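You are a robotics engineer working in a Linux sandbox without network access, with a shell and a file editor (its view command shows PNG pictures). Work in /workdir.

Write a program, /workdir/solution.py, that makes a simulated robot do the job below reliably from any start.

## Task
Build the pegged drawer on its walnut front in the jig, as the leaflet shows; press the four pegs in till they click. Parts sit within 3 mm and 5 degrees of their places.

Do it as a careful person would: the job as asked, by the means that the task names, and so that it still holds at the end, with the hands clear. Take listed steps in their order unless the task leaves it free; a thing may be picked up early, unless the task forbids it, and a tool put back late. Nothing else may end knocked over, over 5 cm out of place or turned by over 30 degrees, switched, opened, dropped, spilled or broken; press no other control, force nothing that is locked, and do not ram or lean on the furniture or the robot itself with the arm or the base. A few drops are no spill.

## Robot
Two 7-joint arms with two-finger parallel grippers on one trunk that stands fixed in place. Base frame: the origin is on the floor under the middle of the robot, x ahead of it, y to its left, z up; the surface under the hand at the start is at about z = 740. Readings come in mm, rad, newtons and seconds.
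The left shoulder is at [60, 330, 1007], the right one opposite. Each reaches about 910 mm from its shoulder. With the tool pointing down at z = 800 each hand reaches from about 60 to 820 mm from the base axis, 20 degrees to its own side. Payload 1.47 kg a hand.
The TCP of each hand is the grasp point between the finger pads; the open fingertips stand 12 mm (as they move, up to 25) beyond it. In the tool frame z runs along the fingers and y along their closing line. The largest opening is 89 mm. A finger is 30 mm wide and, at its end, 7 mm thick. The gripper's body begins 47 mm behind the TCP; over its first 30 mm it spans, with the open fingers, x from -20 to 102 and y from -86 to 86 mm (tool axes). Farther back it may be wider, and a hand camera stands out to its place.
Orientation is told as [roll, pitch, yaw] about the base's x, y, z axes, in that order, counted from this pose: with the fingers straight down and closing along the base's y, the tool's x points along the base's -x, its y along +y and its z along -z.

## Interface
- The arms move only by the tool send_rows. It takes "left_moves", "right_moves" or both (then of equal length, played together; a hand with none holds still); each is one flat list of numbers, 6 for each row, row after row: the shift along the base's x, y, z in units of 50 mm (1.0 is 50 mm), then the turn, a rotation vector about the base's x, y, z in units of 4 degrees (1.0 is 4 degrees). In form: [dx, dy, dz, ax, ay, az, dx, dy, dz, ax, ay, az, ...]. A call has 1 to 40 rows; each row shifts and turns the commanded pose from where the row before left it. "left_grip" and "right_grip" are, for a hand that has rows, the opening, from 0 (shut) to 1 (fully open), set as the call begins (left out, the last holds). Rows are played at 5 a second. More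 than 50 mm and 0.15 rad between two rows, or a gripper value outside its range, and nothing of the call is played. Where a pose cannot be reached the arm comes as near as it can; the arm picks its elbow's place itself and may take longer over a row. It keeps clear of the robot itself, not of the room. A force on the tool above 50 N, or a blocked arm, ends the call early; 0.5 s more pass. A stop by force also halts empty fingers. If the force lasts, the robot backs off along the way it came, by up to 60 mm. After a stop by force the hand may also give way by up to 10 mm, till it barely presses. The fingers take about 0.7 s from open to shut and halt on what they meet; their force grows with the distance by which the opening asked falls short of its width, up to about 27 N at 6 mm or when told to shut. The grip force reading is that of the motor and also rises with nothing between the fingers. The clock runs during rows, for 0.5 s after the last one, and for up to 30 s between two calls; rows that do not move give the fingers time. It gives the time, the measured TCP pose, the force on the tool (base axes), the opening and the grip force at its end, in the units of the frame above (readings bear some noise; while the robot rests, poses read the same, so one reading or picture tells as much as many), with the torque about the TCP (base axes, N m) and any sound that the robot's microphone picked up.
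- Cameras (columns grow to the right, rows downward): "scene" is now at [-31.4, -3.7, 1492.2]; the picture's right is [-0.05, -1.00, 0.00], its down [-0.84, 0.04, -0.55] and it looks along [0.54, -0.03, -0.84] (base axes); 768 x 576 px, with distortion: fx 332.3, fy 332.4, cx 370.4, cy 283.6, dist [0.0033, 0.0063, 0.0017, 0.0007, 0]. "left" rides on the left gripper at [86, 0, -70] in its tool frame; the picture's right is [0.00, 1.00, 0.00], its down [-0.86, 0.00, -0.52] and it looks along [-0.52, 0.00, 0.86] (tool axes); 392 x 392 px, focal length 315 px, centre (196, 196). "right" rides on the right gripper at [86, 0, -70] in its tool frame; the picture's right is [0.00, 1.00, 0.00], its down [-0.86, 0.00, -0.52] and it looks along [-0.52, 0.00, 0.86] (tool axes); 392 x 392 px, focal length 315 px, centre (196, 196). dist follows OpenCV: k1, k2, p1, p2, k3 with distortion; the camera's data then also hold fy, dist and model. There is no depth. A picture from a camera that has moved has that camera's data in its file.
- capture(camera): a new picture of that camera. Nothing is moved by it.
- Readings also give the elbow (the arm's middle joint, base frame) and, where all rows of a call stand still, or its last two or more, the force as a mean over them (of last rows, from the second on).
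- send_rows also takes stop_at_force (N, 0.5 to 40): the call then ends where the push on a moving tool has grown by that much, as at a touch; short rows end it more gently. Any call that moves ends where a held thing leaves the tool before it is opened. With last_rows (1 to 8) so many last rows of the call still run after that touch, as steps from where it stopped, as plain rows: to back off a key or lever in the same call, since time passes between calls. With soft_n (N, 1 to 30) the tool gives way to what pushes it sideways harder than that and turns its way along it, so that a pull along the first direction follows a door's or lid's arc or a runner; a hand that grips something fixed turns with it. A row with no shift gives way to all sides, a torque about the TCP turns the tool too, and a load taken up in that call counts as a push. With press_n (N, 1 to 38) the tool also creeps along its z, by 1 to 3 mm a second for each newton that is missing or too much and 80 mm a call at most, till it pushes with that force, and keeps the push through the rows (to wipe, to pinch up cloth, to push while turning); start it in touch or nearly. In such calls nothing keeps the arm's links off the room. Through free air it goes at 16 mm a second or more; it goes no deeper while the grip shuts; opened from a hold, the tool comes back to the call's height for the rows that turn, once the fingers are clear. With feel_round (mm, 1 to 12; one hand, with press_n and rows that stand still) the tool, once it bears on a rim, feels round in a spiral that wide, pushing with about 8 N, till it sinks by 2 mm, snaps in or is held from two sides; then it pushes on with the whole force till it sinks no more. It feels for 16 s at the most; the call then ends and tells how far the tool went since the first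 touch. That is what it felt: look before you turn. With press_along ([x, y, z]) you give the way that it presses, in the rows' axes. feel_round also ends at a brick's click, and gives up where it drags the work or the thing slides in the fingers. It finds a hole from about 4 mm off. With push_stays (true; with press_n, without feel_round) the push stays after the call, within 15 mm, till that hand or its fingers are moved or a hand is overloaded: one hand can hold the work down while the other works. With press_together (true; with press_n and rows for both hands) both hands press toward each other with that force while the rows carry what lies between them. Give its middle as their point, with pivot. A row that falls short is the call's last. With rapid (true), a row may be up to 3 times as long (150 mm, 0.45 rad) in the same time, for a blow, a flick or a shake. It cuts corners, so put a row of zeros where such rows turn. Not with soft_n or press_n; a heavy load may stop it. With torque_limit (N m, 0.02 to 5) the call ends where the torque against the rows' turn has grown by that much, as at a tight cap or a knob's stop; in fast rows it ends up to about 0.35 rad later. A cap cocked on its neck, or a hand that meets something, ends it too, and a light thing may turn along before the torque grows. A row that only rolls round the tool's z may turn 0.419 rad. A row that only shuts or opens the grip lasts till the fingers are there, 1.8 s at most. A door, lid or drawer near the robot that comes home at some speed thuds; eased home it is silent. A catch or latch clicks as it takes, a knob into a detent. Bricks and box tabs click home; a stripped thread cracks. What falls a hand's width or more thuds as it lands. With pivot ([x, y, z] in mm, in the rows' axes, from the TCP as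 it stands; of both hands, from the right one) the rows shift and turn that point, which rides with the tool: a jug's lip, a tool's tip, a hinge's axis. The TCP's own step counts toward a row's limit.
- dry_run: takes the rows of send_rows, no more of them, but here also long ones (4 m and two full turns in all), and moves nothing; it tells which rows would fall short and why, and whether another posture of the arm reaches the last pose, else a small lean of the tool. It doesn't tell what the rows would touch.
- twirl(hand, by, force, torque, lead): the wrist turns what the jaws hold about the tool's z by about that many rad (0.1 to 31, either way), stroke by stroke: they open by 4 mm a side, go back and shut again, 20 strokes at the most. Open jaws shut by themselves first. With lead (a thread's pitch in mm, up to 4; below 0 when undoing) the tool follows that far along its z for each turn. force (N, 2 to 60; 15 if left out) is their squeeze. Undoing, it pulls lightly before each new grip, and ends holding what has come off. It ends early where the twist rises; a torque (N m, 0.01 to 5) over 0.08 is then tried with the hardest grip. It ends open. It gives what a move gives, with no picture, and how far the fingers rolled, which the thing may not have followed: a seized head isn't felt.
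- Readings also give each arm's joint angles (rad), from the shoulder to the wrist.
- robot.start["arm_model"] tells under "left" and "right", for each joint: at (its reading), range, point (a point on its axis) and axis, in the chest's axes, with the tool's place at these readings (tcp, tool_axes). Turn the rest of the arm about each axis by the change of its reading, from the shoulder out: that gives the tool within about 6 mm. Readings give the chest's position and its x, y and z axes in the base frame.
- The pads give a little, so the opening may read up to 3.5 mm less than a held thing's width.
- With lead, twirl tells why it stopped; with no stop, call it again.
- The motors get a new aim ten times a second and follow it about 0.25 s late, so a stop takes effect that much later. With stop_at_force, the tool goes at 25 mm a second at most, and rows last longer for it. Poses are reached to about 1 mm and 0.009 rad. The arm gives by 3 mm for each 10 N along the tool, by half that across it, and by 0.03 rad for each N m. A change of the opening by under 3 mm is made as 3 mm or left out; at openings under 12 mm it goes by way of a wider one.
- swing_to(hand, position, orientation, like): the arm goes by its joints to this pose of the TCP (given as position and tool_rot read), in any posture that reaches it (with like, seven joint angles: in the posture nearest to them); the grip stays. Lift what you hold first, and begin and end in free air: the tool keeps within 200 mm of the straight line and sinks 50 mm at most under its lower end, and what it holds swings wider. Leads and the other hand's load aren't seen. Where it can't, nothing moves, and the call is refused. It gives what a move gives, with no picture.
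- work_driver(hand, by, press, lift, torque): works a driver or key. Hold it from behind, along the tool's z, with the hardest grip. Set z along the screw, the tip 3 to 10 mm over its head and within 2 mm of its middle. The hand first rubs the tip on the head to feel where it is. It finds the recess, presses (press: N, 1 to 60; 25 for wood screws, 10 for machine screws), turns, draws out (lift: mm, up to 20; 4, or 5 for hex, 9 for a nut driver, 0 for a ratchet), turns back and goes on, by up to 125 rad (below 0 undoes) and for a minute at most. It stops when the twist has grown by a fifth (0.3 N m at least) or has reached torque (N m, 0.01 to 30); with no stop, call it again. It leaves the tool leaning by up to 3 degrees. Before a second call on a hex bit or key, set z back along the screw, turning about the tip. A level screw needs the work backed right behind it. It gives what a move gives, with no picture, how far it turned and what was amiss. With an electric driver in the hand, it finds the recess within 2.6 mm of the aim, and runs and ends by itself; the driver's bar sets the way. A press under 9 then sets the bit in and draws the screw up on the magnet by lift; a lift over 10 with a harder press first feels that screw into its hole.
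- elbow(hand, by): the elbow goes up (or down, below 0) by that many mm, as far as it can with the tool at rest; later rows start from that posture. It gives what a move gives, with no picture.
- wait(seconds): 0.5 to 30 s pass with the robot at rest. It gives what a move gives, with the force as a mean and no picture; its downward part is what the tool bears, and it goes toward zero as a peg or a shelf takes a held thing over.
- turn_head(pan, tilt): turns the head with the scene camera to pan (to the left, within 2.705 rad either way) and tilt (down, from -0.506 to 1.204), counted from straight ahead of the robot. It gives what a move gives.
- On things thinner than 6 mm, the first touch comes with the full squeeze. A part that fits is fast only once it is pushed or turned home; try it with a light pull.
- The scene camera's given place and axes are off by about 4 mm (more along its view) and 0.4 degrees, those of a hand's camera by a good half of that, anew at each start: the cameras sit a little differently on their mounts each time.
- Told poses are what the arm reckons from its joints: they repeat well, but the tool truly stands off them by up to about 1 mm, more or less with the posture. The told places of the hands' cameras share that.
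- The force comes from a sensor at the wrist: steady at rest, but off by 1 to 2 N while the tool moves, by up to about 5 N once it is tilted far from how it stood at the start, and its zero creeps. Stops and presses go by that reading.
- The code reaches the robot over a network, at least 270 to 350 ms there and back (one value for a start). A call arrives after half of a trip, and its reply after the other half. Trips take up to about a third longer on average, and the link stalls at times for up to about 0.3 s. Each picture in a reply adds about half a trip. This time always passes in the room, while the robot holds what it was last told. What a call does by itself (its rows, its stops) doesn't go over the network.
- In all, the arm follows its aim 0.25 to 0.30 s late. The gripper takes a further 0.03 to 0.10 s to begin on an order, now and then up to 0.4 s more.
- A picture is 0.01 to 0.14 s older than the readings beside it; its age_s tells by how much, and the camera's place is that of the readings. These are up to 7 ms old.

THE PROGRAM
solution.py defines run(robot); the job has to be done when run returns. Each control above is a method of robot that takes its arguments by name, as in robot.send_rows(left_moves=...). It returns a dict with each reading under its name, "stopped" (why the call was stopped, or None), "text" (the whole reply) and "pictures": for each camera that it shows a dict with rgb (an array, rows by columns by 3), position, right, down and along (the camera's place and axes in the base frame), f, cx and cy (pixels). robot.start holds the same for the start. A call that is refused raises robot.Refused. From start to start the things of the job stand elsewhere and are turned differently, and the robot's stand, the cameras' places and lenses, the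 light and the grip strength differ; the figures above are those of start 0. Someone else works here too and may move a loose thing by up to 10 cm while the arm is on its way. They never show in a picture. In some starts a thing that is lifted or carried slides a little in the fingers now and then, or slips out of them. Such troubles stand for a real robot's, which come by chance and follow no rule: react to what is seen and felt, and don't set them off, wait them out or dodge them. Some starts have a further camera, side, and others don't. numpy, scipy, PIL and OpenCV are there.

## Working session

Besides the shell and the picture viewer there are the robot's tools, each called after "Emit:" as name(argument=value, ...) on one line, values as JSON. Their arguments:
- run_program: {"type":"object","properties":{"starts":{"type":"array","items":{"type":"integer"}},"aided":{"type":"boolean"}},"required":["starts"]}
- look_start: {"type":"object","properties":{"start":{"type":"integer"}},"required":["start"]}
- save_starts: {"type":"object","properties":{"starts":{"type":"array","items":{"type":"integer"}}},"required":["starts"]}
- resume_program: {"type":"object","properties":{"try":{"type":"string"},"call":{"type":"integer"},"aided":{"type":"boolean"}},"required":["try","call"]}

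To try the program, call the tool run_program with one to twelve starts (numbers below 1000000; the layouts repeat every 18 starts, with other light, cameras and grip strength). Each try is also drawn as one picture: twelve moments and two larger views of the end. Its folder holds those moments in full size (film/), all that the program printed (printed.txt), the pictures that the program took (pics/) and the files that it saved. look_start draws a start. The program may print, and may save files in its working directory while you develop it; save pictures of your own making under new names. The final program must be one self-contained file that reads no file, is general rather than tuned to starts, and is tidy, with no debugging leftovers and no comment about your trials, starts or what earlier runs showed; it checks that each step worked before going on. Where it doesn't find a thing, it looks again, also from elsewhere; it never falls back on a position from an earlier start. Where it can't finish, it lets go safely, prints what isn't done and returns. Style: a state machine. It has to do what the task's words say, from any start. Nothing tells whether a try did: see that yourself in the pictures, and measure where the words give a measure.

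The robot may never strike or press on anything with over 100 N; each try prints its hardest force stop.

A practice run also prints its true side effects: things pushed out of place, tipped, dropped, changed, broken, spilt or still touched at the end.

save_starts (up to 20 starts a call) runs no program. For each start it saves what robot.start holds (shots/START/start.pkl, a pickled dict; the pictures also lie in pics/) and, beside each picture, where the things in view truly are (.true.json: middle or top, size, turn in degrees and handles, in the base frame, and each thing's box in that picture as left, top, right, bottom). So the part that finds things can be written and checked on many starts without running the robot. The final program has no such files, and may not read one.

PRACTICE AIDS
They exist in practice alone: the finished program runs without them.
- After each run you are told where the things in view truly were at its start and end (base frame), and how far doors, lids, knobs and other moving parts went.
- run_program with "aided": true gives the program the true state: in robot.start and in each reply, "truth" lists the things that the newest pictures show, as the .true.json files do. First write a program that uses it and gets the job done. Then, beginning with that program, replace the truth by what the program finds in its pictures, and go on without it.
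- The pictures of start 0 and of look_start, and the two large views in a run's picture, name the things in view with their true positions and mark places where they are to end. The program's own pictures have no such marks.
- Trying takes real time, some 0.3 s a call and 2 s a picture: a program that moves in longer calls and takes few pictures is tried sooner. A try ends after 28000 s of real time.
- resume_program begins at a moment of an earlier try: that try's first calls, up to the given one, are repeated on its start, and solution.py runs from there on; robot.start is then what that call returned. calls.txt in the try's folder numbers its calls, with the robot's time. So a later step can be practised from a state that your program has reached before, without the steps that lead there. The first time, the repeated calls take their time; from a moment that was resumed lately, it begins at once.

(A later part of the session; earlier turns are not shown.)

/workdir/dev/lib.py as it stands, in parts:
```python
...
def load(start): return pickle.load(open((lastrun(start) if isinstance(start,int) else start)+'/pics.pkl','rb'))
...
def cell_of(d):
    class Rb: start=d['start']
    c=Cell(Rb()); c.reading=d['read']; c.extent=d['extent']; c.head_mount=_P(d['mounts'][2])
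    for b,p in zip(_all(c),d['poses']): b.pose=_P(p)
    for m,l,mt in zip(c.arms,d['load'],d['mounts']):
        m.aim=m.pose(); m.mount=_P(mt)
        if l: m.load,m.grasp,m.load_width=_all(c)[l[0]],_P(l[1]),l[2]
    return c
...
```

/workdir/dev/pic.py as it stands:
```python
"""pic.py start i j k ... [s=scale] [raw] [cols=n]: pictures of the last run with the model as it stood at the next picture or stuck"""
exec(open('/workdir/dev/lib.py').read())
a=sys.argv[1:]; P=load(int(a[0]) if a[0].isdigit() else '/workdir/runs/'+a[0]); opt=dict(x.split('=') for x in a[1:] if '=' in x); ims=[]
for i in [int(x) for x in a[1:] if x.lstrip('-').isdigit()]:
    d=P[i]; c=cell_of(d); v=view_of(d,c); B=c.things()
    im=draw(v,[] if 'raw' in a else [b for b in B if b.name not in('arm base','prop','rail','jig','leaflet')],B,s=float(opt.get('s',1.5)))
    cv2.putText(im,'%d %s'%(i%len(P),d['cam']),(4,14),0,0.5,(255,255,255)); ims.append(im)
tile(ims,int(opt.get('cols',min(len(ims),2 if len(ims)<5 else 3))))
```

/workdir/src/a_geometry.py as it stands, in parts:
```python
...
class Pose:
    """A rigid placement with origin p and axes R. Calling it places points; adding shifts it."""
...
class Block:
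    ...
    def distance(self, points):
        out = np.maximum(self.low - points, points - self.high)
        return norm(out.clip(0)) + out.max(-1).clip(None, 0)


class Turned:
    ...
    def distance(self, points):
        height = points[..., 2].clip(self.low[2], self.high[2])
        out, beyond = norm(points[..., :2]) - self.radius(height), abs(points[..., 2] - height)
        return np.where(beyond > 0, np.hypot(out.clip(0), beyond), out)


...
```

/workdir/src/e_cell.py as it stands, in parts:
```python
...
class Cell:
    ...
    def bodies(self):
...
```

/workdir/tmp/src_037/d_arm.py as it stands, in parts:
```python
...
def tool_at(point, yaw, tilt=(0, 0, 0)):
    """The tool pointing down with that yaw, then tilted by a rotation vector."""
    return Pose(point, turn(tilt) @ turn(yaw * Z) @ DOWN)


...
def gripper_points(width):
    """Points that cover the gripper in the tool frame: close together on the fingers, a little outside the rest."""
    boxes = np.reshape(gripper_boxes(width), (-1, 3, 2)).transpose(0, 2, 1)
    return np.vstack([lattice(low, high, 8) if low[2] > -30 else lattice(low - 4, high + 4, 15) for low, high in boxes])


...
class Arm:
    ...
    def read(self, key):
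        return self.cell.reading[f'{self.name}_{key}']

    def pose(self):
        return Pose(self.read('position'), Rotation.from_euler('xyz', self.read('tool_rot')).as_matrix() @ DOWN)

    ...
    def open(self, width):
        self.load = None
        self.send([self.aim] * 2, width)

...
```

Emit:
run_program(starts=[0,1,2,3,4,5,6,8,10,14], aided=true)

```text
start 0: the program ran to its end; ended at 472 s after 214 calls; force stops 0; side effects: none; picture: runs/038_start0/film.png
truly, at the start (base frame, mm): left maple side middle [515.0, 265.0, 832.0], turned -90.0 degrees; right maple side middle [515.0, 195.0, 831.0], turned -90.0 degrees; housed maple back middle [328.0, -257.0, 748.0], turned -65.0 degrees; sliding plywood bottom middle [528.0, -360.0, 835.0], turned -90.0 degrees; button peg middle [381.0, 371.0, 745.0], turned 164.0 degrees; button peg middle [380.0, 248.0, 763.0], turned -90.0 degrees; button peg middle [380.0, 212.0, 763.0], turned -90.0 degrees; button peg middle [380.0, 176.0, 763.0], turned -90.0 degrees; grooved drawer front middle [480.0, -50.0, 761.0], turned -90.0 degrees
truly, at the end (base frame, mm): left maple side middle [485.0, 57.0, 847.0], turned -90.0 degrees; right maple side middle [484.0, -158.0, 846.0], turned -90.0 degrees; housed maple back middle [477.0, -50.0, 924.0], turned -90.0 degrees; sliding plywood bottom middle [528.0, -360.0, 835.0], turned -90.0 degrees; button peg middle [381.0, 371.0, 745.0], turned 164.0 degrees; button peg middle [380.0, 248.0, 763.0], turned -90.0 degrees; button peg middle [380.0, 212.0, 763.0], turned -90.0 degrees; button peg middle [380.0, 176.0, 763.0], turned -90.0 degrees
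seat: the back slipped out of the fingers
The drawer is built.
cpu 103 s, 53 pictures, 114 moves

start 1: the program ran to its end; ended at 557 s after 234 calls; force stops 0; side effects: none; picture: runs/038_start1/film.png
truly, at the start (base frame, mm): left maple side middle [615.0, 215.0, 832.0], turned -90.0 degrees; right maple side middle [615.0, 145.0, 831.0], turned -90.0 degrees; housed maple back middle [559.0, -501.0, 748.0], turned -94.0 degrees; sliding plywood bottom middle [628.0, -410.0, 835.0], turned -90.0 degrees; button peg middle [480.0, 234.0, 763.0], turned -90.0 degrees; button peg middle [480.0, 198.0, 763.0], turned -90.0 degrees; button peg middle [480.0, 162.0, 763.0], turned -90.0 degrees; button peg middle [480.0, 126.0, 763.0], turned -90.0 degrees; grooved drawer front middle [580.0, -100.0, 761.0], turned -90.0 degrees; leaflet middle [799.0, 179.0, 873.0], turned -80.0 degrees
truly, at the end (base frame, mm): left maple side middle [615.0, 215.0, 832.0], turned -90.0 degrees; right maple side middle [470.0, -59.0, 747.0], turned -32.0 degrees; housed maple back middle [559.0, -501.0, 748.0], turned -94.0 degrees; sliding plywood bottom middle [628.0, -410.0, 835.0], turned -90.0 degrees; button peg middle [480.0, 234.0, 763.0], turned -90.0 degrees; button peg middle [480.0, 198.0, 763.0], turned -90.0 degrees; button peg middle [480.0, 162.0, 763.0], turned -90.0 degrees; button peg middle [480.0, 126.0, 763.0], turned -90.0 degrees
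seat: the right side slipped out of the fingers
take: the fingers missed the right side
take: the fingers missed the right side
shift: the fingers missed the right side
shift: the fingers missed the right side
shift: the fingers missed the right side
shift: the fingers missed the right side
Not done: right side, left side, back.
cpu 120 s, 38 pictures, 138 moves

start 2: the program ran to its end; ended at 408 s after 201 calls; force stops 0; side effects: none; picture: runs/038_start2/film.png
truly, at the start (base frame, mm): left maple side middle [615.0, 265.0, 832.0], turned -90.0 degrees; right maple side middle [615.0, 195.0, 831.0], turned -90.0 degrees; housed maple back middle [508.0, -489.0, 748.0], turned -114.0 degrees; sliding plywood bottom middle [628.0, -360.0, 835.0], turned -90.0 degrees; button peg middle [532.0, 347.0, 745.0], turned 59.0 degrees; button peg middle [480.0, 248.0, 763.0], turned -90.0 degrees; button peg middle [480.0, 212.0, 763.0], turned -90.0 degrees; button peg middle [480.0, 176.0, 763.0], turned -90.0 degrees; grooved drawer front middle [580.0, -50.0, 761.0], turned -90.0 degrees; leaflet middle [798.0, 211.0, 873.0], turned -95.0 degrees
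truly, at the end (base frame, mm): left maple side middle [585.0, 57.0, 847.0], turned -90.0 degrees; right maple side middle [584.0, -158.0, 846.0], turned -90.0 degrees; housed maple back middle [576.0, -50.0, 925.0], turned -90.0 degrees; sliding plywood bottom middle [628.0, -360.0, 835.0], turned -90.0 degrees; button peg middle [532.0, 347.0, 745.0], turned 59.0 degrees; button peg middle [480.0, 248.0, 763.0], turned -90.0 degrees; button peg middle [480.0, 212.0, 763.0], turned -90.0 degrees; button peg middle [480.0, 176.0, 763.0], turned -90.0 degrees
seat: the back slipped out of the fingers
The drawer is built.
cpu 68 s, 50 pictures, 107 moves

start 3: the program ran to its end; ended at 675 s after 314 calls; force stops 0; side effects: none; picture: runs/038_start3/film.png
truly, at the start (base frame, mm): left maple side middle [465.0, 315.0, 832.0], turned -90.0 degrees; right maple side middle [465.0, 245.0, 831.0], turned -90.0 degrees; housed maple back middle [330.0, -425.0, 748.0], turned -5.0 degrees; sliding plywood bottom middle [478.0, -310.0, 835.0], turned -90.0 degrees; button peg middle [330.0, 334.0, 763.0], turned -90.0 degrees; button peg middle [330.0, 298.0, 763.0], turned -90.0 degrees; button peg middle [330.0, 262.0, 763.0], turned -90.0 degrees; button peg middle [330.0, 226.0, 763.0], turned -90.0 degrees; grooved drawer front middle [430.0, 0.0, 761.0], turned -90.0 degrees; leaflet middle [712.0, 189.0, 873.0], turned -87.0 degrees
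truly, at the end (base frame, mm): left maple side middle [435.0, 108.0, 847.0], turned -90.0 degrees; right maple side middle [434.0, -107.0, 846.0], turned -90.0 degrees; housed maple back middle [426.0, 0.0, 925.0], turned -90.0 degrees; sliding plywood bottom middle [484.0, -310.0, 835.0], turned -90.0 degrees; button peg middle [330.0, 334.0, 763.0], turned -90.0 degrees; button peg middle [330.0, 298.0, 763.0], turned -90.0 degrees; button peg middle [330.0, 262.0, 763.0], turned -90.0 degrees; button peg middle [330.0, 226.0, 763.0], turned -90.0 degrees
seat: the right side slipped out of the fingers
seat: the left side slipped out of the fingers
seat: the back slipped out of the fingers
take: the back is not where it was
The drawer is built.
cpu 109 s, 67 pictures, 176 moves

start 4: the program ran to its end; ended at 598 s after 286 calls; force stops 0; side effects: none; picture: runs/038_start4/film.png
truly, at the start (base frame, mm): left maple side middle [565.0, 415.0, 832.0], turned -90.0 degrees; right maple side middle [565.0, 345.0, 831.0], turned -90.0 degrees; housed maple back middle [729.0, -96.0, 748.0], turned 61.0 degrees; sliding plywood bottom middle [578.0, -210.0, 835.0], turned -90.0 degrees; button peg middle [430.0, 434.0, 763.0], turned -90.0 degrees; button peg middle [430.0, 398.0, 763.0], turned -90.0 degrees; button peg middle [430.0, 362.0, 763.0], turned -90.0 degrees; button peg middle [372.0, 299.0, 745.0], turned 134.0 degrees; grooved drawer front middle [530.0, 100.0, 761.0], turned -90.0 degrees
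truly, at the end (base frame, mm): left maple side middle [534.0, 207.0, 847.0], turned -90.0 degrees; right maple side middle [535.0, -8.0, 846.0], turned -90.0 degrees; housed maple back middle [527.0, 100.0, 924.0], turned -90.0 degrees; sliding plywood bottom middle [578.0, -210.0, 835.0], turned -90.0 degrees; button peg middle [430.0, 434.0, 763.0], turned -90.0 degrees; button peg middle [430.0, 398.0, 763.0], turned -90.0 degrees; button peg middle [430.0, 362.0, 763.0], turned -90.0 degrees; button peg middle [372.0, 299.0, 745.0], turned 134.0 degrees
seat: the left side slipped out of the fingers
The drawer is built.
cpu 108 s, 66 pictures, 148 moves

start 5: the program ran to its end; ended at 742 s after 291 calls; force stops 0; side effects: none; picture: runs/038_start5/film.png
truly, at the start (base frame, mm): left maple side middle [515.0, 215.0, 832.0], turned -90.0 degrees; right maple side middle [515.0, 145.0, 831.0], turned -90.0 degrees; housed maple back middle [439.0, -514.0, 748.0], turned 81.0 degrees; sliding plywood bottom middle [528.0, -410.0, 835.0], turned -90.0 degrees; button peg middle [380.0, 234.0, 763.0], turned -90.0 degrees; button peg middle [380.0, 198.0, 763.0], turned -90.0 degrees; button peg middle [380.0, 162.0, 763.0], turned -90.0 degrees; button peg middle [380.0, 126.0, 763.0], turned -90.0 degrees; grooved drawer front middle [480.0, -100.0, 761.0], turned -90.0 degrees; leaflet middle [797.0, -51.0, 873.0], turned -98.0 degrees
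truly, at the end (base frame, mm): left maple side middle [346.0, -87.0, 748.0], turned -103.0 degrees; right maple side middle [484.0, -208.0, 847.0], turned -90.0 degrees; housed maple back middle [439.0, -514.0, 748.0], turned 81.0 degrees; sliding plywood bottom middle [528.0, -410.0, 835.0], turned -90.0 degrees; button peg middle [380.0, 234.0, 763.0], turned -90.0 degrees; button peg middle [380.0, 198.0, 763.0], turned -90.0 degrees; button peg middle [380.0, 162.0, 763.0], turned -90.0 degrees; button peg middle [380.0, 126.0, 763.0], turned -90.0 degrees
seat: the left side slipped out of the fingers
seat: the left side slipped out of the fingers
take: the left side is not where it was
find: the left hand has no clear way
take: the right hand has no clear way
solution.py:1708: RuntimeWarning: invalid value encountered in scalar subtract
  cost += self.burden(arm, [tool, tool @ Pose(-25 * Z), tool + self.lift * Z], grip.opening, least - cost)
take: the place is out of the left hand's reach
take: the left side is not where it was
Not done: left side, back.
cpu 220 s, 50 pictures, 161 moves

start 6: the program ran to its end; ended at 506 s after 231 calls; force stops 0; side effects: none; picture: runs/038_start6/film.png
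truly, at the start (base frame, mm): left maple side middle [465.0, 365.0, 832.0], turned -90.0 degrees; right maple side middle [465.0, 295.0, 831.0], turned -90.0 degrees; housed maple back middle [299.0, -75.0, 748.0], turned 103.0 degrees; sliding plywood bottom middle [478.0, -260.0, 835.0], turned -90.0 degrees; button peg middle [343.0, 425.0, 745.0], turned -139.0 degrees; button peg middle [330.0, 348.0, 763.0], turned -90.0 degrees; button peg middle [330.0, 312.0, 763.0], turned -90.0 degrees; button peg middle [330.0, 276.0, 763.0], turned -90.0 degrees; grooved drawer front middle [430.0, 50.0, 761.0], turned -90.0 degrees; leaflet middle [622.0, 156.0, 873.0], turned -88.0 degrees
truly, at the end (base frame, mm): left maple side middle [434.0, 157.0, 847.0], turned -90.0 degrees; right maple side middle [435.0, -58.0, 846.0], turned -90.0 degrees; housed maple back middle [427.0, 50.0, 924.0], turned -90.0 degrees; sliding plywood bottom middle [478.0, -260.0, 835.0], turned -90.0 degrees; button peg middle [343.0, 425.0, 745.0], turned -139.0 degrees; button peg middle [330.0, 348.0, 763.0], turned -90.0 degrees; button peg middle [330.0, 312.0, 763.0], turned -90.0 degrees; button peg middle [330.0, 276.0, 763.0], turned -90.0 degrees
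take: the right side slipped out of the fingers
seat: the left side slipped out of the fingers
The drawer is built.
cpu 89 s, 51 pictures, 123 moves

start 8: the program ran to its end; ended at 637 s after 281 calls; force stops 0; side effects: none; picture: runs/038_start8/film.png
truly, at the start (base frame, mm): left maple side middle [515.0, 315.0, 832.0], turned -90.0 degrees; right maple side middle [515.0, 245.0, 831.0], turned -90.0 degrees; housed maple back middle [317.0, -81.0, 748.0], turned -76.0 degrees; sliding plywood bottom middle [528.0, -310.0, 835.0], turned -90.0 degrees; button peg middle [380.0, 334.0, 763.0], turned -90.0 degrees; button peg middle [380.0, 298.0, 763.0], turned -90.0 degrees; button peg middle [380.0, 262.0, 763.0], turned -90.0 degrees; button peg middle [451.0, 196.0, 745.0], turned 77.0 degrees; grooved drawer front middle [480.0, 0.0, 761.0], turned -90.0 degrees; leaflet middle [716.0, 72.0, 873.0], turned -105.0 degrees
truly, at the end (base frame, mm): left maple side middle [485.0, 107.0, 847.0], turned -90.0 degrees; right maple side middle [485.0, -108.0, 846.0], turned -90.0 degrees; housed maple back middle [477.0, 0.0, 924.0], turned -90.0 degrees; sliding plywood bottom middle [528.0, -310.0, 835.0], turned -90.0 degrees; button peg middle [380.0, 334.0, 763.0], turned -90.0 degrees; button peg middle [380.0, 298.0, 763.0], turned -90.0 degrees; button peg middle [380.0, 262.0, 763.0], turned -90.0 degrees; button peg middle [305.0, 157.0, 746.0], turned 157.0 degrees
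seat: the right side slipped out of the fingers
seat: the left side slipped out of the fingers
seat: the back slipped out of the fingers
The drawer is built.
cpu 136 s, 62 pictures, 156 moves

start 10: the program ran to its end; ended at 565 s after 270 calls; force stops 0; side effects: none; picture: runs/038_start10/film.png
truly, at the start (base frame, mm): left maple side middle [465.0, 265.0, 832.0], turned -90.0 degrees; right maple side middle [465.0, 195.0, 831.0], turned -90.0 degrees; housed maple back middle [349.0, -430.0, 748.0], turned -127.0 degrees; sliding plywood bottom middle [478.0, -360.0, 835.0], turned -90.0 degrees; button peg middle [330.0, 284.0, 763.0], turned -90.0 degrees; button peg middle [330.0, 248.0, 763.0], turned -90.0 degrees; button peg middle [330.0, 212.0, 763.0], turned -90.0 degrees; button peg middle [330.0, 176.0, 763.0], turned -90.0 degrees; leaflet middle [694.0, 199.0, 873.0], turned -81.0 degrees; grooved drawer front middle [430.0, -50.0, 761.0], turned -90.0 degrees
truly, at the end (base frame, mm): left maple side middle [434.0, 58.0, 847.0], turned -90.0 degrees; right maple side middle [434.0, -157.0, 846.0], turned -90.0 degrees; housed maple back middle [427.0, -50.0, 924.0], turned -90.0 degrees; sliding plywood bottom middle [478.0, -360.0, 835.0], turned -90.0 degrees; button peg middle [330.0, 284.0, 763.0], turned -90.0 degrees; button peg middle [330.0, 248.0, 763.0], turned -90.0 degrees; button peg middle [330.0, 212.0, 763.0], turned -90.0 degrees; button peg middle [330.0, 176.0, 763.0], turned -90.0 degrees
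seat: the left side slipped out of the fingers
seat: the left side does not go into its housing
take: the back slipped out of the fingers
seat: the back slipped out of the fingers
The drawer is built.
cpu 97 s, 63 pictures, 148 moves

start 14: the program ran to its end; ended at 568 s after 191 calls; force stops 0; side effects: none; picture: runs/038_start14/film.png
truly, at the start (base frame, mm): left maple side middle [615.0, 115.0, 832.0], turned -90.0 degrees; right maple side middle [615.0, 45.0, 831.0], turned -90.0 degrees; housed maple back middle [484.0, -586.0, 748.0], turned -27.0 degrees; sliding plywood bottom middle [628.0, -510.0, 835.0], turned -90.0 degrees; button peg middle [470.0, 172.0, 745.0], turned 90.0 degrees; button peg middle [480.0, 98.0, 763.0], turned -90.0 degrees; button peg middle [480.0, 62.0, 763.0], turned -90.0 degrees; button peg middle [480.0, 26.0, 763.0], turned -90.0 degrees; grooved drawer front middle [580.0, -200.0, 761.0], turned -90.0 degrees
truly, at the end (base frame, mm): left maple side middle [615.0, 115.0, 832.0], turned -90.0 degrees; right maple side middle [463.0, -140.0, 787.0], turned -89.0 degrees; housed maple back middle [484.0, -586.0, 748.0], turned -27.0 degrees; sliding plywood bottom middle [628.0, -510.0, 835.0], turned -90.0 degrees; button peg middle [470.0, 172.0, 745.0], turned 90.0 degrees; button peg middle [480.0, 98.0, 763.0], turned -90.0 degrees; button peg middle [480.0, 62.0, 763.0], turned -90.0 degrees; button peg middle [480.0, 26.0, 763.0], turned -90.0 degrees
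seat: the right side slipped out of the fingers
shift: neither hand can get at the right side as it lies
shift: neither hand can get at the right side as it lies
shift: neither hand can get at the right side as it lies
shift: neither hand can get at the right side as it lies
shift: neither hand can get at the right side as it lies
shift: neither hand can get at the right side as it lies
shift: neither hand can get at the right side as it lies
Not done: right side, left side, back.
cpu 241 s, 37 pictures, 102 moves
```

```bash
cd /workdir && cat > dev/after.sh <<'E'
#!/bin/bash
# after.sh start regex before after [nth]: compact log round the nth match
d=$(ls -d /workdir/runs/*_start$1 | tail -1); n=$(grep -nE "$2" $d/log.txt | sed -n "${5:-1}p" | cut -d: -f1)
sed -n "$((n-$3)),$((n+$4))p" $d/log.txt | grep -vE "${X:-^refit|^credible}" | sed 's/  */ /g; s/q=\[[^]]*\]//; s/\[ /[/g; s/ t=[0-9.]*//' | cut -c1-${W:-130}
E
chmod +x dev/after.sh; dev/after.sh 1 DROP 0 62
```

```text
DROP right side [590.49 -132.61 799.76 0. 0.12 -0.09]
 send r p=[587. -132.3 949. ] tilt=[-0. -19.9] yaw=179.9 F=[-0.2, -0.5, -0.7] w=0.0  
TROUBLE the right side slipped out of the fingers
 send r p=[586.9 -132.5 968.7] tilt=[-0. -19.9] yaw=179.9 F=[-0.4, -0.2, -0.8] w=0.0  
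 send l p=[486.8 -207.6 796.9] tilt=[-0. -71.8] yaw=-179.9 F=[0.5, -0.2, 0.6] w=88.9  
makes way right
 send r p=[587.2 -133.1 1069.4] tilt=[0.1 -19.6] yaw=179.9 F=[0.0, -0.6, -0.8] w=0.0  
 swing r p=[150.3 -709.9 1107.4] tilt=[0.1 0. ] yaw=99.9 F=[0.2, 0.2, -0.4] w=0.0  
 send l p=[150.4 710.3 1107.4] tilt=[-0. -0.3] yaw=-99.8 F=[0.1, -0.1, 0.2] w=88.9  
 swing l p=[150.7 710.3 1106.4] tilt=[-0.2 -0. ] yaw=-99.9 F=[0.6, 0.3, 0.2] w=88.9  elbow 232 
 pic 16 scene
blob right side [599.11 -149.75 768.33]
 swing r p=[568.9 -202. 1070.4] tilt=[25.8 -14.9] yaw=-119.9 F=[0.5, -0.1, -1.0] w=0.0  
 send r p=[567.8 -203.3 944.9] tilt=[25.9 -14.9] yaw=-119.9 F=[0.7, -0.4, -1.6] w=88.9  
 pic 17 right
lies right side []
 send r p=[575.7 -143.1 961.9] tilt=[0.2 0.2] yaw=-60.1 F=[0.1, -0.4, -0.3] w=88.9  
 pic 18 right
lies right side [25, 34, 194, 71, 338, 39, 133]
lies [595.63 -86.93 777. 89.94 -0.44 -1.48]
plan right side right 5.08 [0. 12.85 130.5 69.28 69.28 -69.28]
plan right side right 11.66 [-0. 17.85 133.44 100.84 100.84 -41.77]
plan right side right 11.59 [-0. 17.85 133.44 100.84 100.84 -41.77]
plan right side right 11.84 [0. -17.26 134.88 -105.7 105.7 35.88]
plan right side right 9.50 [-0. 18.03 131.95 95.85 95.85 -47.27]
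plan right side right 5.46 [0. 14.65 128.57 63.73 63.73 -72.67]
 send r p=[593.7 -209. 846.3] tilt=[-7.2 0.8] yaw=-91.1 F=[0.1, 0.3, 0.2] w=84.0  
 pic 19 right
 send r p=[593.7 -208. 846.4] tilt=[-7.2 0.8] yaw=-91.1 F=[0.0, 0.3, 0.3] w=84.0  
 send r p=[593.3 -216. 791.2] tilt=[-7.2 0.8] yaw=-91.1 F=[0.0, -0.1, -0.4] w=84.0  
 send r p=[593.1 -216. 791.4] tilt=[-7.2 0.8] yaw=-91.1 F=[-0.1, 0.1, -0.3] w=65.5  
 send r p=[592.8 -216.6 845.9] tilt=[-7.3 0.8] yaw=-91.1 F=[0.1, 0.5, -1.2] w=65.5  
 send r p=[388. -140.8 817. ] tilt=[-7.4 0.3] yaw=-91.1 F=[0.1, 0.1, -1.2] w=65.5  
 send r p=[388.7 -140.9 761.9] tilt=[-7.3 0.1] yaw=-91.1 F=[0.2, 0.3, -0.1] w=65.5  stopped in row 22 (right hand): the force on t
 send r p=[388.7 -140.8 761.9] tilt=[-7.3 0.3] yaw=-91.1 F=[-0.1, 0.1, -0.1] w=84.0  
 send r p=[388.4 -133.4 816.8] tilt=[-7.3 0.1] yaw=-91.1 F=[0.2, 0.4, -0.1] w=84.0  
 send r p=[387.8 -133. 1070.3] tilt=[-7.2 0.1] yaw=-91.1 F=[0.2, 0.0, -0.1] w=84.0  
 swing r p=[149.9 -710.7 1107. ] tilt=[-0. 0.1] yaw=99.8 F=[0.3, -0.2, -0.3] w=84.0  
 pic 20 scene
blob right side [395.76 -92.64 740. ]
 swing r p=[426.3 -145.2 1070.2] tilt=[26.1 15.1] yaw=-60.0 F=[0.8, 0.3, 0.0] w=84.0  
 send r p=[425.7 -145.5 916.3] tilt=[25.7 15. ] yaw=-60.0 F=[0.8, 0.0, 0.0] w=88.9  
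 pic 21 right
```

```bash
cd /workdir && dev/after.sh 1 "pic 21 " 0 62
```

```text
 pic 21 right
lies right side [133, 134, 242]
lies [391.62 -11.4 746.8 89.93 -0.94 -0.88]
plan right side right 9.53 [-0. 18.03 131.95 95.85 95.85 -47.27]
 swing l p=[519.7 28.1 1070.2] tilt=[-29.9 -0.1] yaw=-59.9 F=[0.2, 0.0, 0.1] w=88.9  
 send l p=[520. 29.7 872.2] tilt=[-72.1 -0.2] yaw=19.8 F=[0.4, 0.4, 0.1] w=88.9  
 send r p=[387.8 -177.4 808.5] tilt=[37.1 -0.9] yaw=-91.3 F=[1.2, -0.2, -1.2] w=84.0  
 pic 22 right
 send r p=[388.2 -177. 808.7] tilt=[37.1 -0.9] yaw=-91.2 F=[1.2, -0.1, -0.8] w=84.0  
 send r p=[388.3 -142.9 765.1] tilt=[37.1 -0.9] yaw=-91.2 F=[1.3, 0.1, -0.7] w=84.0  
 send r p=[390.1 -144. 768.4] tilt=[37. -0.9] yaw=-91.1 F=[0.5, -2.5, 8.3] w=0.0  
 send r p=[390.1 -143.9 768. ] tilt=[37. -0.9] yaw=-91.1 F=[1.2, 0.1, -1.1] w=84.3  
 send r p=[389.4 -177.5 811.5] tilt=[37. -1.] yaw=-91.2 F=[1.3, -0.6, -0.6] w=84.3  
TROUBLE the fingers missed the right side
 send r p=[389.2 -177.2 831.7] tilt=[37. -1.] yaw=-91.2 F=[1.0, -0.4, -1.0] w=84.3  
 send l p=[520.1 31. 1069.9] tilt=[-30. 0.1] yaw=-60.0 F=[0.0, 0.3, 0.0] w=88.9  
 swing l p=[149.6 709.6 1107.5] tilt=[-0. -0.3] yaw=-100.0 F=[0.6, 0.5, -0.2] w=88.9  
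 send r p=[388.8 -177.3 1070.2] tilt=[30. -0.8] yaw=-91.0 F=[1.1, 0.4, -0.8] w=84.3  
 swing r p=[149.8 -710.5 1106.9] tilt=[0.3 -0.1] yaw=100.1 F=[0.3, -0.2, -0.5] w=84.3  
 pic 23 scene
blob right side [470.4 -58.6 740. ]
 swing r p=[501.3 -110.6 1070.3] tilt=[25.9 15.3] yaw=-59.8 F=[1.0, 0.1, -0.1] w=84.3  
 send r p=[500. -112.2 916. ] tilt=[26. 14.8] yaw=-60.2 F=[1.1, 0.3, -0.2] w=88.9  
 pic 24 right
lies right side [142, 249, 137]
lies [478.88 26.31 746.85 89.85 -4.41 -4.33]
plan right side right 13.99 [-0. 18.03 146.95 95.85 95.85 -47.27]
 swing l p=[468.7 -8.8 1070.1] tilt=[-26.1 -14.9] yaw=-60.0 F=[0.3, 0.5, 0.0] w=88.9  
 send l p=[469.6 -8.5 903.5] tilt=[-38.8 -22.8] yaw=-60.1 F=[0.4, 0.4, 0.2] w=88.9  
 send r p=[460.7 -154.1 808.8] tilt=[37.3 -4. ] yaw=-95.6 F=[1.6, -0.4, -0.7] w=84.0  
 pic 25 right
 send r p=[461. -153.2 809. ] tilt=[37.3 -4. ] yaw=-95.5 F=[1.7, -0.4, -0.9] w=84.0  
 send r p=[463.6 -122.8 770.6] tilt=[37.3 -4.5] yaw=-95.8 F=[0.5, 0.0, 1.0] w=84.0  stopped in row 13 (right hand): the force on t
```

```bash
cd /workdir && dev/after.sh 1 "pic 25 " 0 200 | grep -B7 -A0 "TROUBLE" | cut -c1-120; python3 dev/pic.py 1 22 24 25 -1 s=1.2
```

```text
 pic 25 right
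 send r p=[461. -153.2 809. ] tilt=[37.3 -4. ] yaw=-95.5 F=[1.7, -0.4, -0.9] w=84.0  
 send r p=[463.6 -122.8 770.6] tilt=[37.3 -4.5] yaw=-95.8 F=[0.5, 0.0, 1.0] w=84.0  stopped in row 13 (right hand): the 
 send r p=[463.9 -123.3 770.8] tilt=[37.2 -4.2] yaw=-95.5 F=[0.3, 0.7, 1.7] w=84.0  
 send r p=[460.1 -157. 813.5] tilt=[37.3 -3.5] yaw=-95.6 F=[1.4, -0.5, -0.3] w=84.0  
TROUBLE the fingers missed the right side
--
 swing r p=[463.1 -139.3 1069.9] tilt=[22.2 -2.3] yaw=84.3 F=[1.2, -0.3, -0.4] w=88.9  
 send r p=[462.1 -139.3 815.1] tilt=[22.6 -2. ] yaw=84.4 F=[1.1, -0.1, -0.1] w=84.0  
 pic 28 right
 send r p=[463.2 -138.1 815.2] tilt=[22.6 -2. ] yaw=84.4 F=[1.2, -0.3, -0.4] w=84.0  
 send r p=[465.3 -119. 771.2] tilt=[22.6 -2.3] yaw=84.5 F=[-0.4, -0.9, 2.7] w=84.0  stopped in row 13 (right hand): the 
 send r p=[464.9 -119.1 771. ] tilt=[22.6 -2.3] yaw=84.5 F=[2.6, 0.2, 1.9] w=84.3  
 send r p=[461.7 -140.9 821. ] tilt=[22.6 -1.9] yaw=84.9 F=[1.1, -0.5, -0.4] w=84.0  
TROUBLE the fingers missed the right side
--
plan right side right 14.39 [-0. 17.14 145.27 85.5 85.5 -57.13]
 send r p=[462.1 -140. 814.9] tilt=[22.3 -2.1] yaw=-95.6 F=[0.9, -0.1, -0.5] w=84.0  
 pic 31 right
 send r p=[462.7 -139.2 815.6] tilt=[22.3 -2.2] yaw=-95.5 F=[0.8, -0.1, -0.7] w=84.0  
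 send r p=[466.2 -120.6 770.6] tilt=[22.2 -2.7] yaw=-95.7 F=[1.3, -0.3, -0.4] w=84.0  stopped in row 13 (right hand): th
 send r p=[465.9 -120.4 770.7] tilt=[22.3 -2.4] yaw=-95.7 F=[2.4, -0.3, 1.9] w=84.3  
 send r p=[462.2 -141.2 821.1] tilt=[22.3 -2.1] yaw=-95.8 F=[1.3, -0.2, -0.2] w=84.0  
TROUBLE the fingers missed the right side
--
 swing r p=[462.7 -138.8 1070.5] tilt=[22.2 -2.2] yaw=84.4 F=[1.2, -0.2, -0.2] w=88.9  
 send r p=[462.3 -139.5 813.9] tilt=[22.6 -2.2] yaw=84.6 F=[0.9, -0.2, -0.1] w=84.0  
 pic 34 right
 send r p=[463.4 -138.4 814.8] tilt=[22.6 -2.3] yaw=84.6 F=[1.2, -0.1, -0.5] w=84.0  
 send r p=[465. -119.8 771. ] tilt=[22.6 -2.4] yaw=84.6 F=[0.7, -0.1, 0.0] w=84.0  stopped in row 13 (right hand): the f
 send r p=[465.3 -120.1 771. ] tilt=[22.6 -2.3] yaw=84.6 F=[1.0, 0.1, 0.1] w=84.0  
 send r p=[462.3 -142.4 821.1] tilt=[22.6 -2.3] yaw=84.5 F=[1.2, 0.0, -0.2] w=84.0  
TROUBLE the fingers missed the right side
--
plan right side right 18.54 [-0. 17.14 145.27 85.5 85.5 -57.13]
 send r p=[462.8 -139.1 814. ] tilt=[22.4 -2. ] yaw=-95.4 F=[0.9, -0.1, -0.1] w=84.0  
 pic 37 right
 send r p=[462.8 -138.1 814.2] tilt=[22.4 -2.1] yaw=-95.4 F=[1.1, -0.2, -0.3] w=84.0  
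 send r p=[465.5 -120. 770.7] tilt=[22.4 -2.2] yaw=-95.4 F=[0.7, -0.1, 0.4] w=84.0  stopped in row 13 (right hand): the 
 send r p=[464.8 -120.2 771. ] tilt=[22.4 -2.1] yaw=-95.4 F=[0.7, -0.6, -0.1] w=84.0  
 send r p=[462.1 -141.6 821.5] tilt=[22.4 -2.1] yaw=-95.4 F=[1.2, -0.3, -0.4] w=84.0  
TROUBLE the fingers missed the right side
```

View /workdir/tmp/m.png

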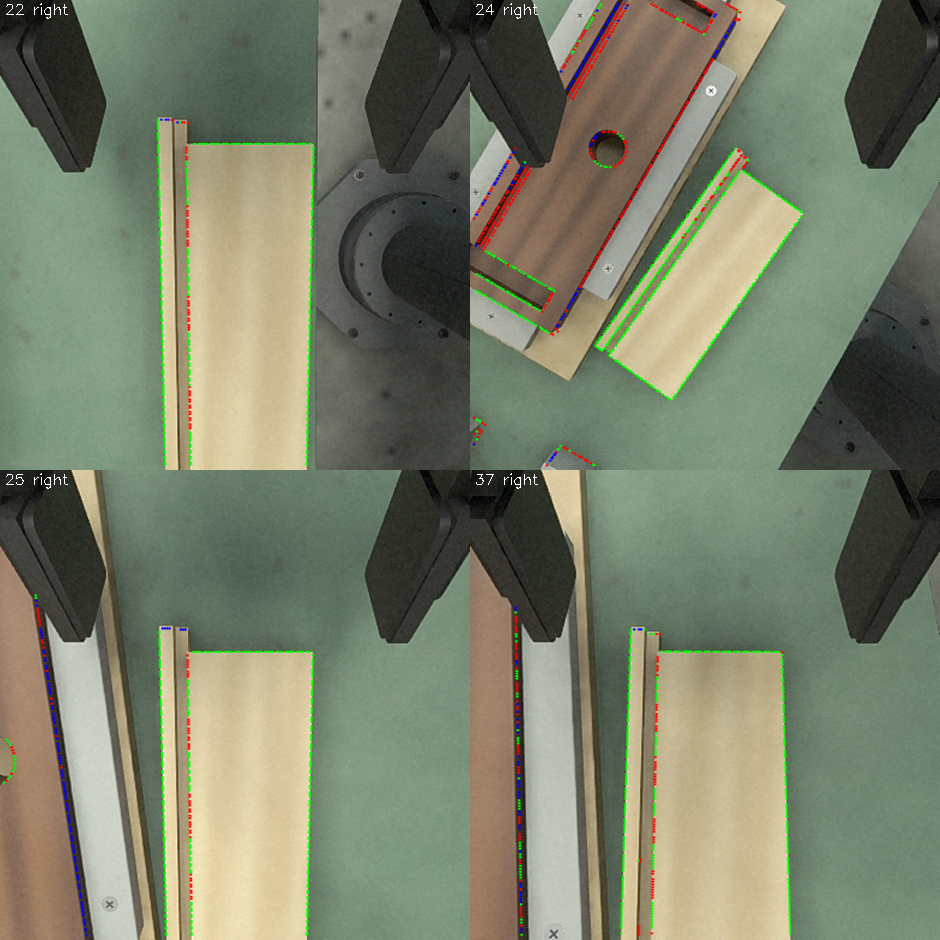

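```bash
cd /workdir && X='^refit|^credible|^  s' dev/after.sh 5 DROP 0 420 | awk '{printf "%s; ", $0} /TROUBLE/{print ""}'; echo; echo; X='^refit|^credible|^  s' dev/after.sh 14 DROP 0 80 | awk '{printf "%s; ", $0} /TROUBLE/{print ""}'
```

```text
DROP left side [492.03 58.39 800.6 0.11 0. 0.38]; TROUBLE the left side slipped out of the fingers; 
 pic 26 scene; blob left side [516.9 93.7 740.96];  pic 27 left; lies left side [];  pic 28 left; lies left side [155, 100, 165]; lies [500.79 113.44 752.76 75.73 1.28 0.67]; plan left side left 7.76 [-0. 17.85 133.44 100.84 -100.84 41.77]; no watcher the right hand cannot get a view;  pic 29 left; TROUBLE the left side slipped out of the fingers; 
 pic 30 scene; blob left side [521.16 -34.52 761.29]; blob left side [514.53 77.1 740. ];  pic 31 left; lies left side [];  pic 32 right; lies left side [];  pic 33 right; lies left side [183, 196, 177]; lies [531.62 -85.21 776.33 19.1 -117.04 -116.66]; plan left side right 10.33 [-0. 17.26 134.88 105.7 105.7 -35.88];  pic 34 right; TROUBLE the left side is not where it was; 
makes way right; stuck left [150.07 709.89 1107. 137.89 115.7 0. ]; TROUBLE the left hand has no clear way; 
 pic 35 scene; blob left side [521.37 -34.27 761.22]; blob left side [514.61 76.94 740. ];  pic 36 left; lies left side [];  pic 37 right; lies left side [171, 131, 115]; lies [476. 75.87 775.24 88.5 14.9 14.88]; plan left side right 12.04 [-0. 17.85 103.44 100.84 100.84 -41.77]; makes way right; makes way left; stuck right [522.26 -58.11 833.44 -81.48 -114.14 -33.13]; TROUBLE the right hand has no clear way; 
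 pic 38 scene; blob left side [521.58 -34.43 761.21];  pic 39 right; lies left side [];  pic 40 right; lies left side [223, 149, 156]; lies [475.17 76.91 775.54 88.7 14.75 14.98]; plan left side left 14.57 [-0. 18.03 86.95 95.85 95.85 -47.27]; TROUBLE the place is out of the left hand's reach; 
 pic 41 scene; blob left side [521.46 -34.63 761.22];  pic 42 right; lies left side [];  pic 43 right; lies left side [207, 163, 141, 135]; lies [475.18 76.9 775.93 88.7 14.77 14.99]; plan left side left 4.62 [0. 12.85 130.5 69.28 -69.28 69.28]; plan left side left 9.46 [-0. 17.85 133.44 100.84 100.84 -41.77]; plan left side left 4.57 [0. 12.85 130.5 69.28 -69.28 69.28]; makes way right;  pic 44 left;  pic 45 scene; blob left side [291.6 -49.04 740. ];  pic 46 right; lies left side [];  pic 47 right; lies left side [];  pic 48 right; lies left side [314, 286, 214]; lies [286.5 30.12 746.37 89.92 -0.13 -0.22]; plan left side left 9.55 [-0. 17.85 133.44 100.84 100.84 -41.77]; makes way right;  pic 49 left; TROUBLE the left side is not where it was; 


DROP right side [595.12 -186.59 954.8 0. 0.46 -0.32]; TROUBLE the right side slipped out of the fingers; 
makes way right;  pic 16 scene; blob right side [452.03 -149.26 740. ];  pic 17 right; lies right side [];  pic 18 right; lies right side [313, 269, 219, 264]; lies [547.68 -137.83 804.81 0.78 -101.92 1.52]; plan right side right 4.17 [31.85 -0. 126.79 -109.58 0. 142.8 ]; plan right side right 8.77 [-0. 18.03 131.95 95.85 95.85 -47.27]; plan right side right 8.71 [-0. 18.03 131.95 95.85 95.85 -47.27]; plan right side right 8.89 [0. -18.03 131.95 -95.85 95.85 47.27]; plan right side right 9.44 [0. -18.03 131.95 -95.85 95.85 47.27]; plan right side right 8.30 [-0. 18.03 131.95 95.85 95.85 -47.27]; plan right side right 8.53 [-0. 18.03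 131.95 95.85 95.85 -47.27]; plan right side right 8.71 [0. -18.03 131.95 -95.85 95.85 47.27]; plan right side right 8.98 [0. -18.03 131.95 -95.85 95.85 47.27]; TROUBLE neither hand can get at the right side as it lies; 
 pic 19 scene; blob right side [452.22 -149.24 740. ];  pic 20 right; lies right side [];  pic 21 right; lies right side [306, 264, 222, 258]; lies [547.41 -137.64 805.16 0.8 -102.07 1.56]; plan right side right 4.16 [31.85 -0. 126.79 -109.58 0. 142.8 ]; plan right side right 8.77 [-0. 18.03 131.95 95.85 95.85 -47.27]; 
```

```bash
cd /workdir && dev/after.sh 5 "pic 29 " 3 10; dev/after.sh 5 "pic 34 " 3 14;  dev/after.sh 5 "out of the left" 8 0; dev/after.sh 5 "pic 49 " 4 8;  python3 dev/pic.py 5 28 29 33 34 43 49 s=0.95; cp tmp/m.png tmp/a.png; python3 dev/pic.py 14 17 18 s=1.2
```

```text
 send l p=[443.9 144.7 1069.6] tilt=[-12.9 -7.7] yaw=-60.0 F=[0.7, 0.2, -0.2] w=88.8  
 swing l p=[466.2 -7.6 1069.5] tilt=[29.9 1.1] yaw=91.0 F=[0.4, 0.3, 0.1] w=88.8  
 send l p=[505.3 -39.3 851. ] tilt=[30.7 1.4] yaw=91.2 F=[0.7, -0.1, 0.2] w=83.5  
 pic 29 left
 send l p=[505.1 -37.4 851. ] tilt=[31.1 1.4] yaw=91.2 F=[0.1, 0.0, 0.2] w=83.5  
 send l p=[504. -8.5 803.8] tilt=[31.1 1.4] yaw=91.2 F=[0.4, 0.4, 0.1] w=83.5  
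 send l p=[503.9 -8.7 804. ] tilt=[31.1 1.4] yaw=91.2 F=[0.5, 0.1, 0.3] w=65.7  
 send l p=[504.5 -8.7 859.7] tilt=[31.1 1.4] yaw=91.2 F=[0.5, 0.4, -0.8] w=65.7  
 send l p=[498.2 3.4 890.2] tilt=[5.3 0.9] yaw=90.6 F=[0.8, 0.3, 0.3] w=0.0  stopped in row 7 (left hand): the held thing left the
TROUBLE the left side slipped out of the fingers
 send l p=[498.2 3.6 910.8] tilt=[5.3 0.9] yaw=90.6 F=[0.4, -0.1, -0.1] w=0.0  
 send r p=[443.7 -107.1 1069.4] tilt=[13.1 -7.5] yaw=60.1 F=[0.8, 0.6, -0.2] w=88.8  
 swing r p=[460.2 69.9 1070.2] tilt=[-28.3 -9.3] yaw=108.9 F=[0.4, 0.4, 0.1] w=88.8  
 send r p=[473.7 83.6 826.3] tilt=[-49.8 -16.9] yaw=109.2 F=[0.2, 0.3, -0.2] w=84.2  
 pic 34 right
TROUBLE the left side is not where it was
 send r p=[473.7 84. 846.4] tilt=[-49.8 -16.9] yaw=109.2 F=[0.3, 0.4, -0.5] w=84.2  
makes way right
 send r p=[459.5 69.4 1069.7] tilt=[-28.3 -10.1] yaw=109.7 F=[0.4, 0.3, -0.3] w=84.2  
 swing r p=[149.3 -710.4 1107. ] tilt=[0.3 0.2] yaw=100.1 F=[0.7, 0.3, -0.1] w=84.2  
 send l p=[325.8 43.2 871.4] tilt=[0.1 -60.1] yaw=-100.0 F=[0.1, 0.1, 0.0] w=88.8  
stuck left [150.07 709.89 1107. 137.89 115.7 0. ]
TROUBLE the left hand has no clear way
 send l p=[326.6 44.1 1069.8] tilt=[0.1 -29.7] yaw=-20.1 F=[0.4, 0.1, -0.5] w=88.8  
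 swing l p=[150. 709.7 1107. ] tilt=[0.2 -0.2] yaw=-99.8 F=[0.2, 0.1, -0.2] w=88.8  
 pic 35 scene
blob left side [521.37 -34.27 761.22]
lies left side [223, 149, 156]
lies [475.17 76.91 775.54 88.7 14.75 14.98]
plan left side left 14.57 [-0. 18.03 86.95 95.85 95.85 -47.27]
 send r p=[484.8 27.2 1070.2] tilt=[0.2 0.2] yaw=-60.4 F=[0.7, 0.5, -0.2] w=88.8  
 swing r p=[367.9 -6.2 1069.9] tilt=[-0.1 -30.3] yaw=20.2 F=[0.9, 0.5, -0.3] w=88.8  
 send r p=[368. -5.8 840.7] tilt=[-0.2 -60.1] yaw=99.9 F=[1.1, 0.8, -0.3] w=88.8  
TROUBLE the place is out of the left hand's reach
 send r p=[465.8 -72.2 1070.3] tilt=[14.6 0.1] yaw=60.0 F=[0.5, 0.7, -0.6] w=88.8  
 swing r p=[150. -710.2 1107.4] tilt=[0.1 0. ] yaw=100.0 F=[0.4, 0.6, -0.4] w=88.8  
 swing l p=[277.5 -124.6 1069.9] tilt=[29.9 -0.1] yaw=-90.3 F=[-0.4, 0.2, 0.1] w=84.2  
 send l p=[285.9 -141.8 803.4] tilt=[45. -0.2] yaw=-90.5 F=[-0.1, 0.1, 0.2] w=84.2  
 pic 49 left
TROUBLE the left side is not where it was
 send l p=[276.9 -123.3 1069.8] tilt=[30.2 -0.1] yaw=-90.4 F=[-0.7, 0.2, -0.2] w=84.2  
 swing l p=[149.6 709.7 1106.5] tilt=[0. 0.1] yaw=-100.1 F=[-0.3, -0.3, -0.2] w=84.2  
```

View /workdir/tmp/a.png

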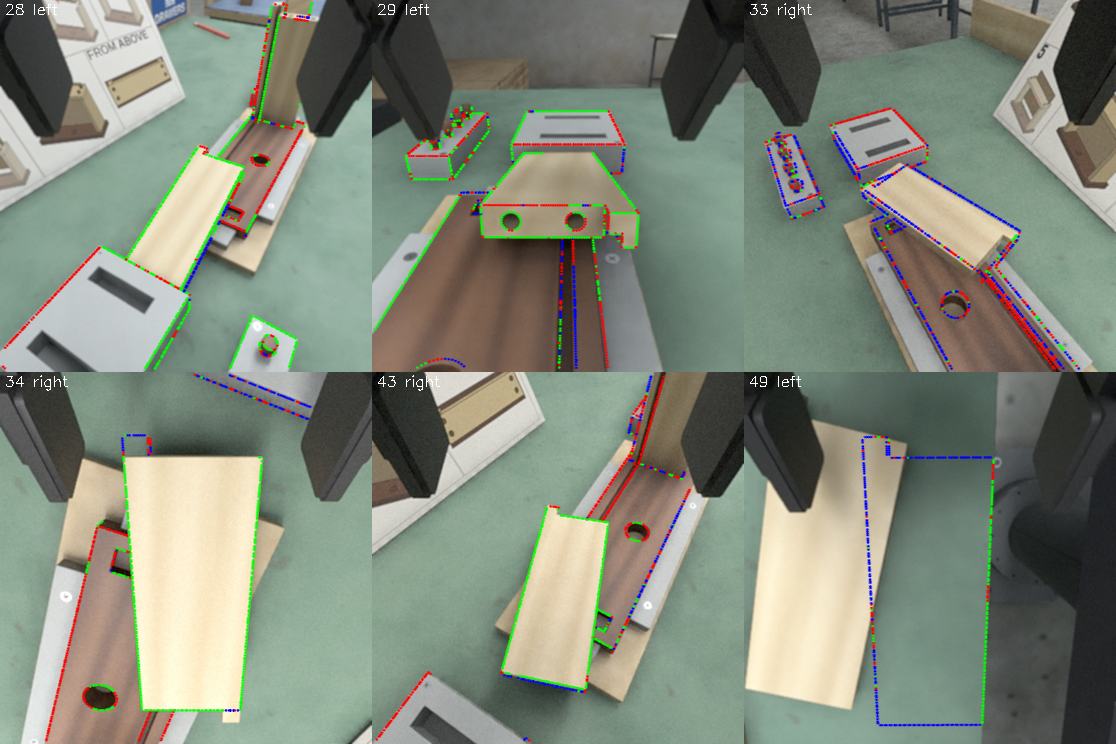

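View /workdir/tmp/m.png

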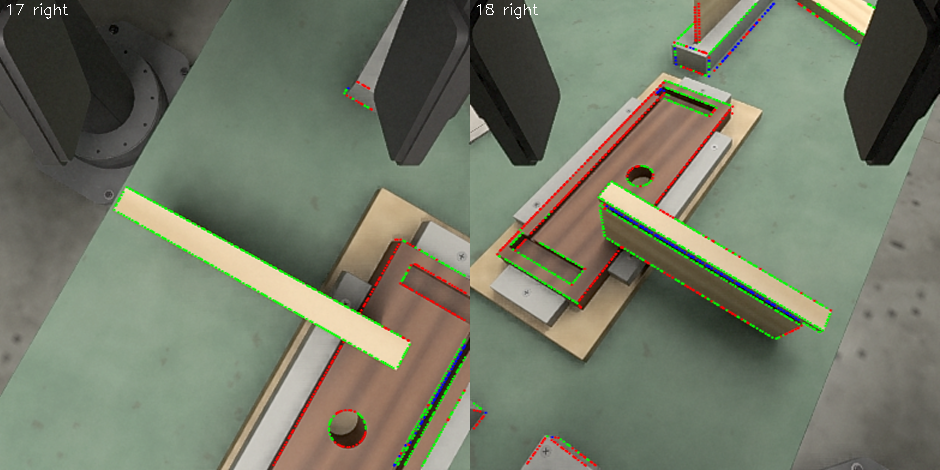

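```bash
cd /workdir && cat > tmp/a.py <<'E'
exec(open('/workdir/dev/lib.py').read())
P=load(1)
for i,p,t,y in ((37,(465.5,-120,770.7),(22.4,-2.2,0),-95.4),(25,(463.6,-122.8,770.6),(37.3,-4.5,0),-95.8)):
    c=cell_of(P[i]); tool=tool_at(p,y,t)
    for adv in (0,3,6):
        pts=(tool@Pose(adv*Z))(gripper_points(84.0))
        print(adv,[(b.name,round(b.distance(pts).min(),1),pts[b.distance(pts).argmin()].round()) for b in c.bodies() if b.distance(pts).min()<8])
print(c.front.pose.p)
E
python3 tmp/a.py; grep -h "^plan right\|TROUBLE" runs/038_start1/log.txt | tail -22 | cut -c1-100
```

```text
0 [('jig', np.float64(0.2), array([ 513., -133.,  752.])), ('jig', np.float64(1.6), array([ 516., -106.,  764.]))]
3 [('front', np.float64(7.8), array([ 534., -155.,  777.])), ('jig', np.float64(0.0), array([ 514., -125.,  752.])), ('jig', np.float64(1.5), array([ 516., -104.,  761.]))]
6 [('table', np.float64(6.6), array([ 416., -122.,  747.])), ('front', np.float64(5.3), array([ 535., -154.,  775.])), ('jig', np.float64(-0.7), array([ 514., -124.,  750.])), ('jig', np.float64(-1.0), array([ 519., -138.,  763.]))]
0 [('front', np.float64(6.2), array([ 532., -161.,  773.])), ('jig', np.float64(1.5), array([ 512., -131.,  751.])), ('jig', np.float64(1.3), array([ 517., -143.,  765.]))]
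3 [('table', np.float64(7.6), array([ 415., -119.,  748.])), ('front', np.float64(5.5), array([ 532., -160.,  770.])), ('jig', np.float64(1.1), array([ 513., -124.,  753.])), ('jig', np.float64(0.6), array([ 517., -141.,  763.]))]
6 [('table', np.float64(5.2), array([ 415., -117.,  745.])), ('front', np.float64(5.3), array([ 532., -158.,  768.])), ('jig', np.float64(0.5), array([ 513., -122.,  751.])), ('jig', np.float64(0.4), array([ 517., -139.,  761.]))]
[ 579.72 -100.28  770.33]
plan right side right 9.50 [ -0.    18.03 131.95  95.85  95.85 -47.27]
plan right side right 5.46 [  0.    14.65 128.57  63.73  63.73 -72.67]
plan right side right 9.53 [ -0.    18.03 131.95  95.85  95.85 -47.27]
TROUBLE the fingers missed the right side
plan right side right 13.99 [ -0.    18.03 146.95  95.85  95.85 -47.27]
TROUBLE the fingers missed the right side
plan right side right 13.14 [ -0.    17.14 145.27  85.5  -85.5   57.13]
plan right side right 15.54 [ -0.    18.03  86.95  95.85  95.85 -47.27]
plan right side right 11.51 [ -0.    17.14 145.27  85.5  -85.5   57.13]
TROUBLE the fingers missed the right side
plan right side left 12.36 [ -0.    17.14 145.27  85.5  -85.5   57.13]
plan right side right 15.54 [ -0.    18.03  86.95  95.85  95.85 -47.27]
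plan right side right 14.39 [ -0.    17.14 145.27  85.5   85.5  -57.13]
TROUBLE the fingers missed the right side
plan right side left 12.19 [ -0.    17.14 145.27  85.5  -85.5   57.13]
plan right side right 15.54 [ -0.    18.03  86.95  95.85  95.85 -47.27]
plan right side right 14.92 [ -0.    17.14 145.27  85.5  -85.5   57.13]
TROUBLE the fingers missed the right side
plan right side left 12.65 [ -0.    17.14 145.27  85.5  -85.5   57.13]
plan right side right 15.54 [ -0.    18.03  86.95  95.85  95.85 -47.27]
plan right side right 18.54 [ -0.    17.14 145.27  85.5   85.5  -57.13]
TROUBLE the fingers missed the right side
```

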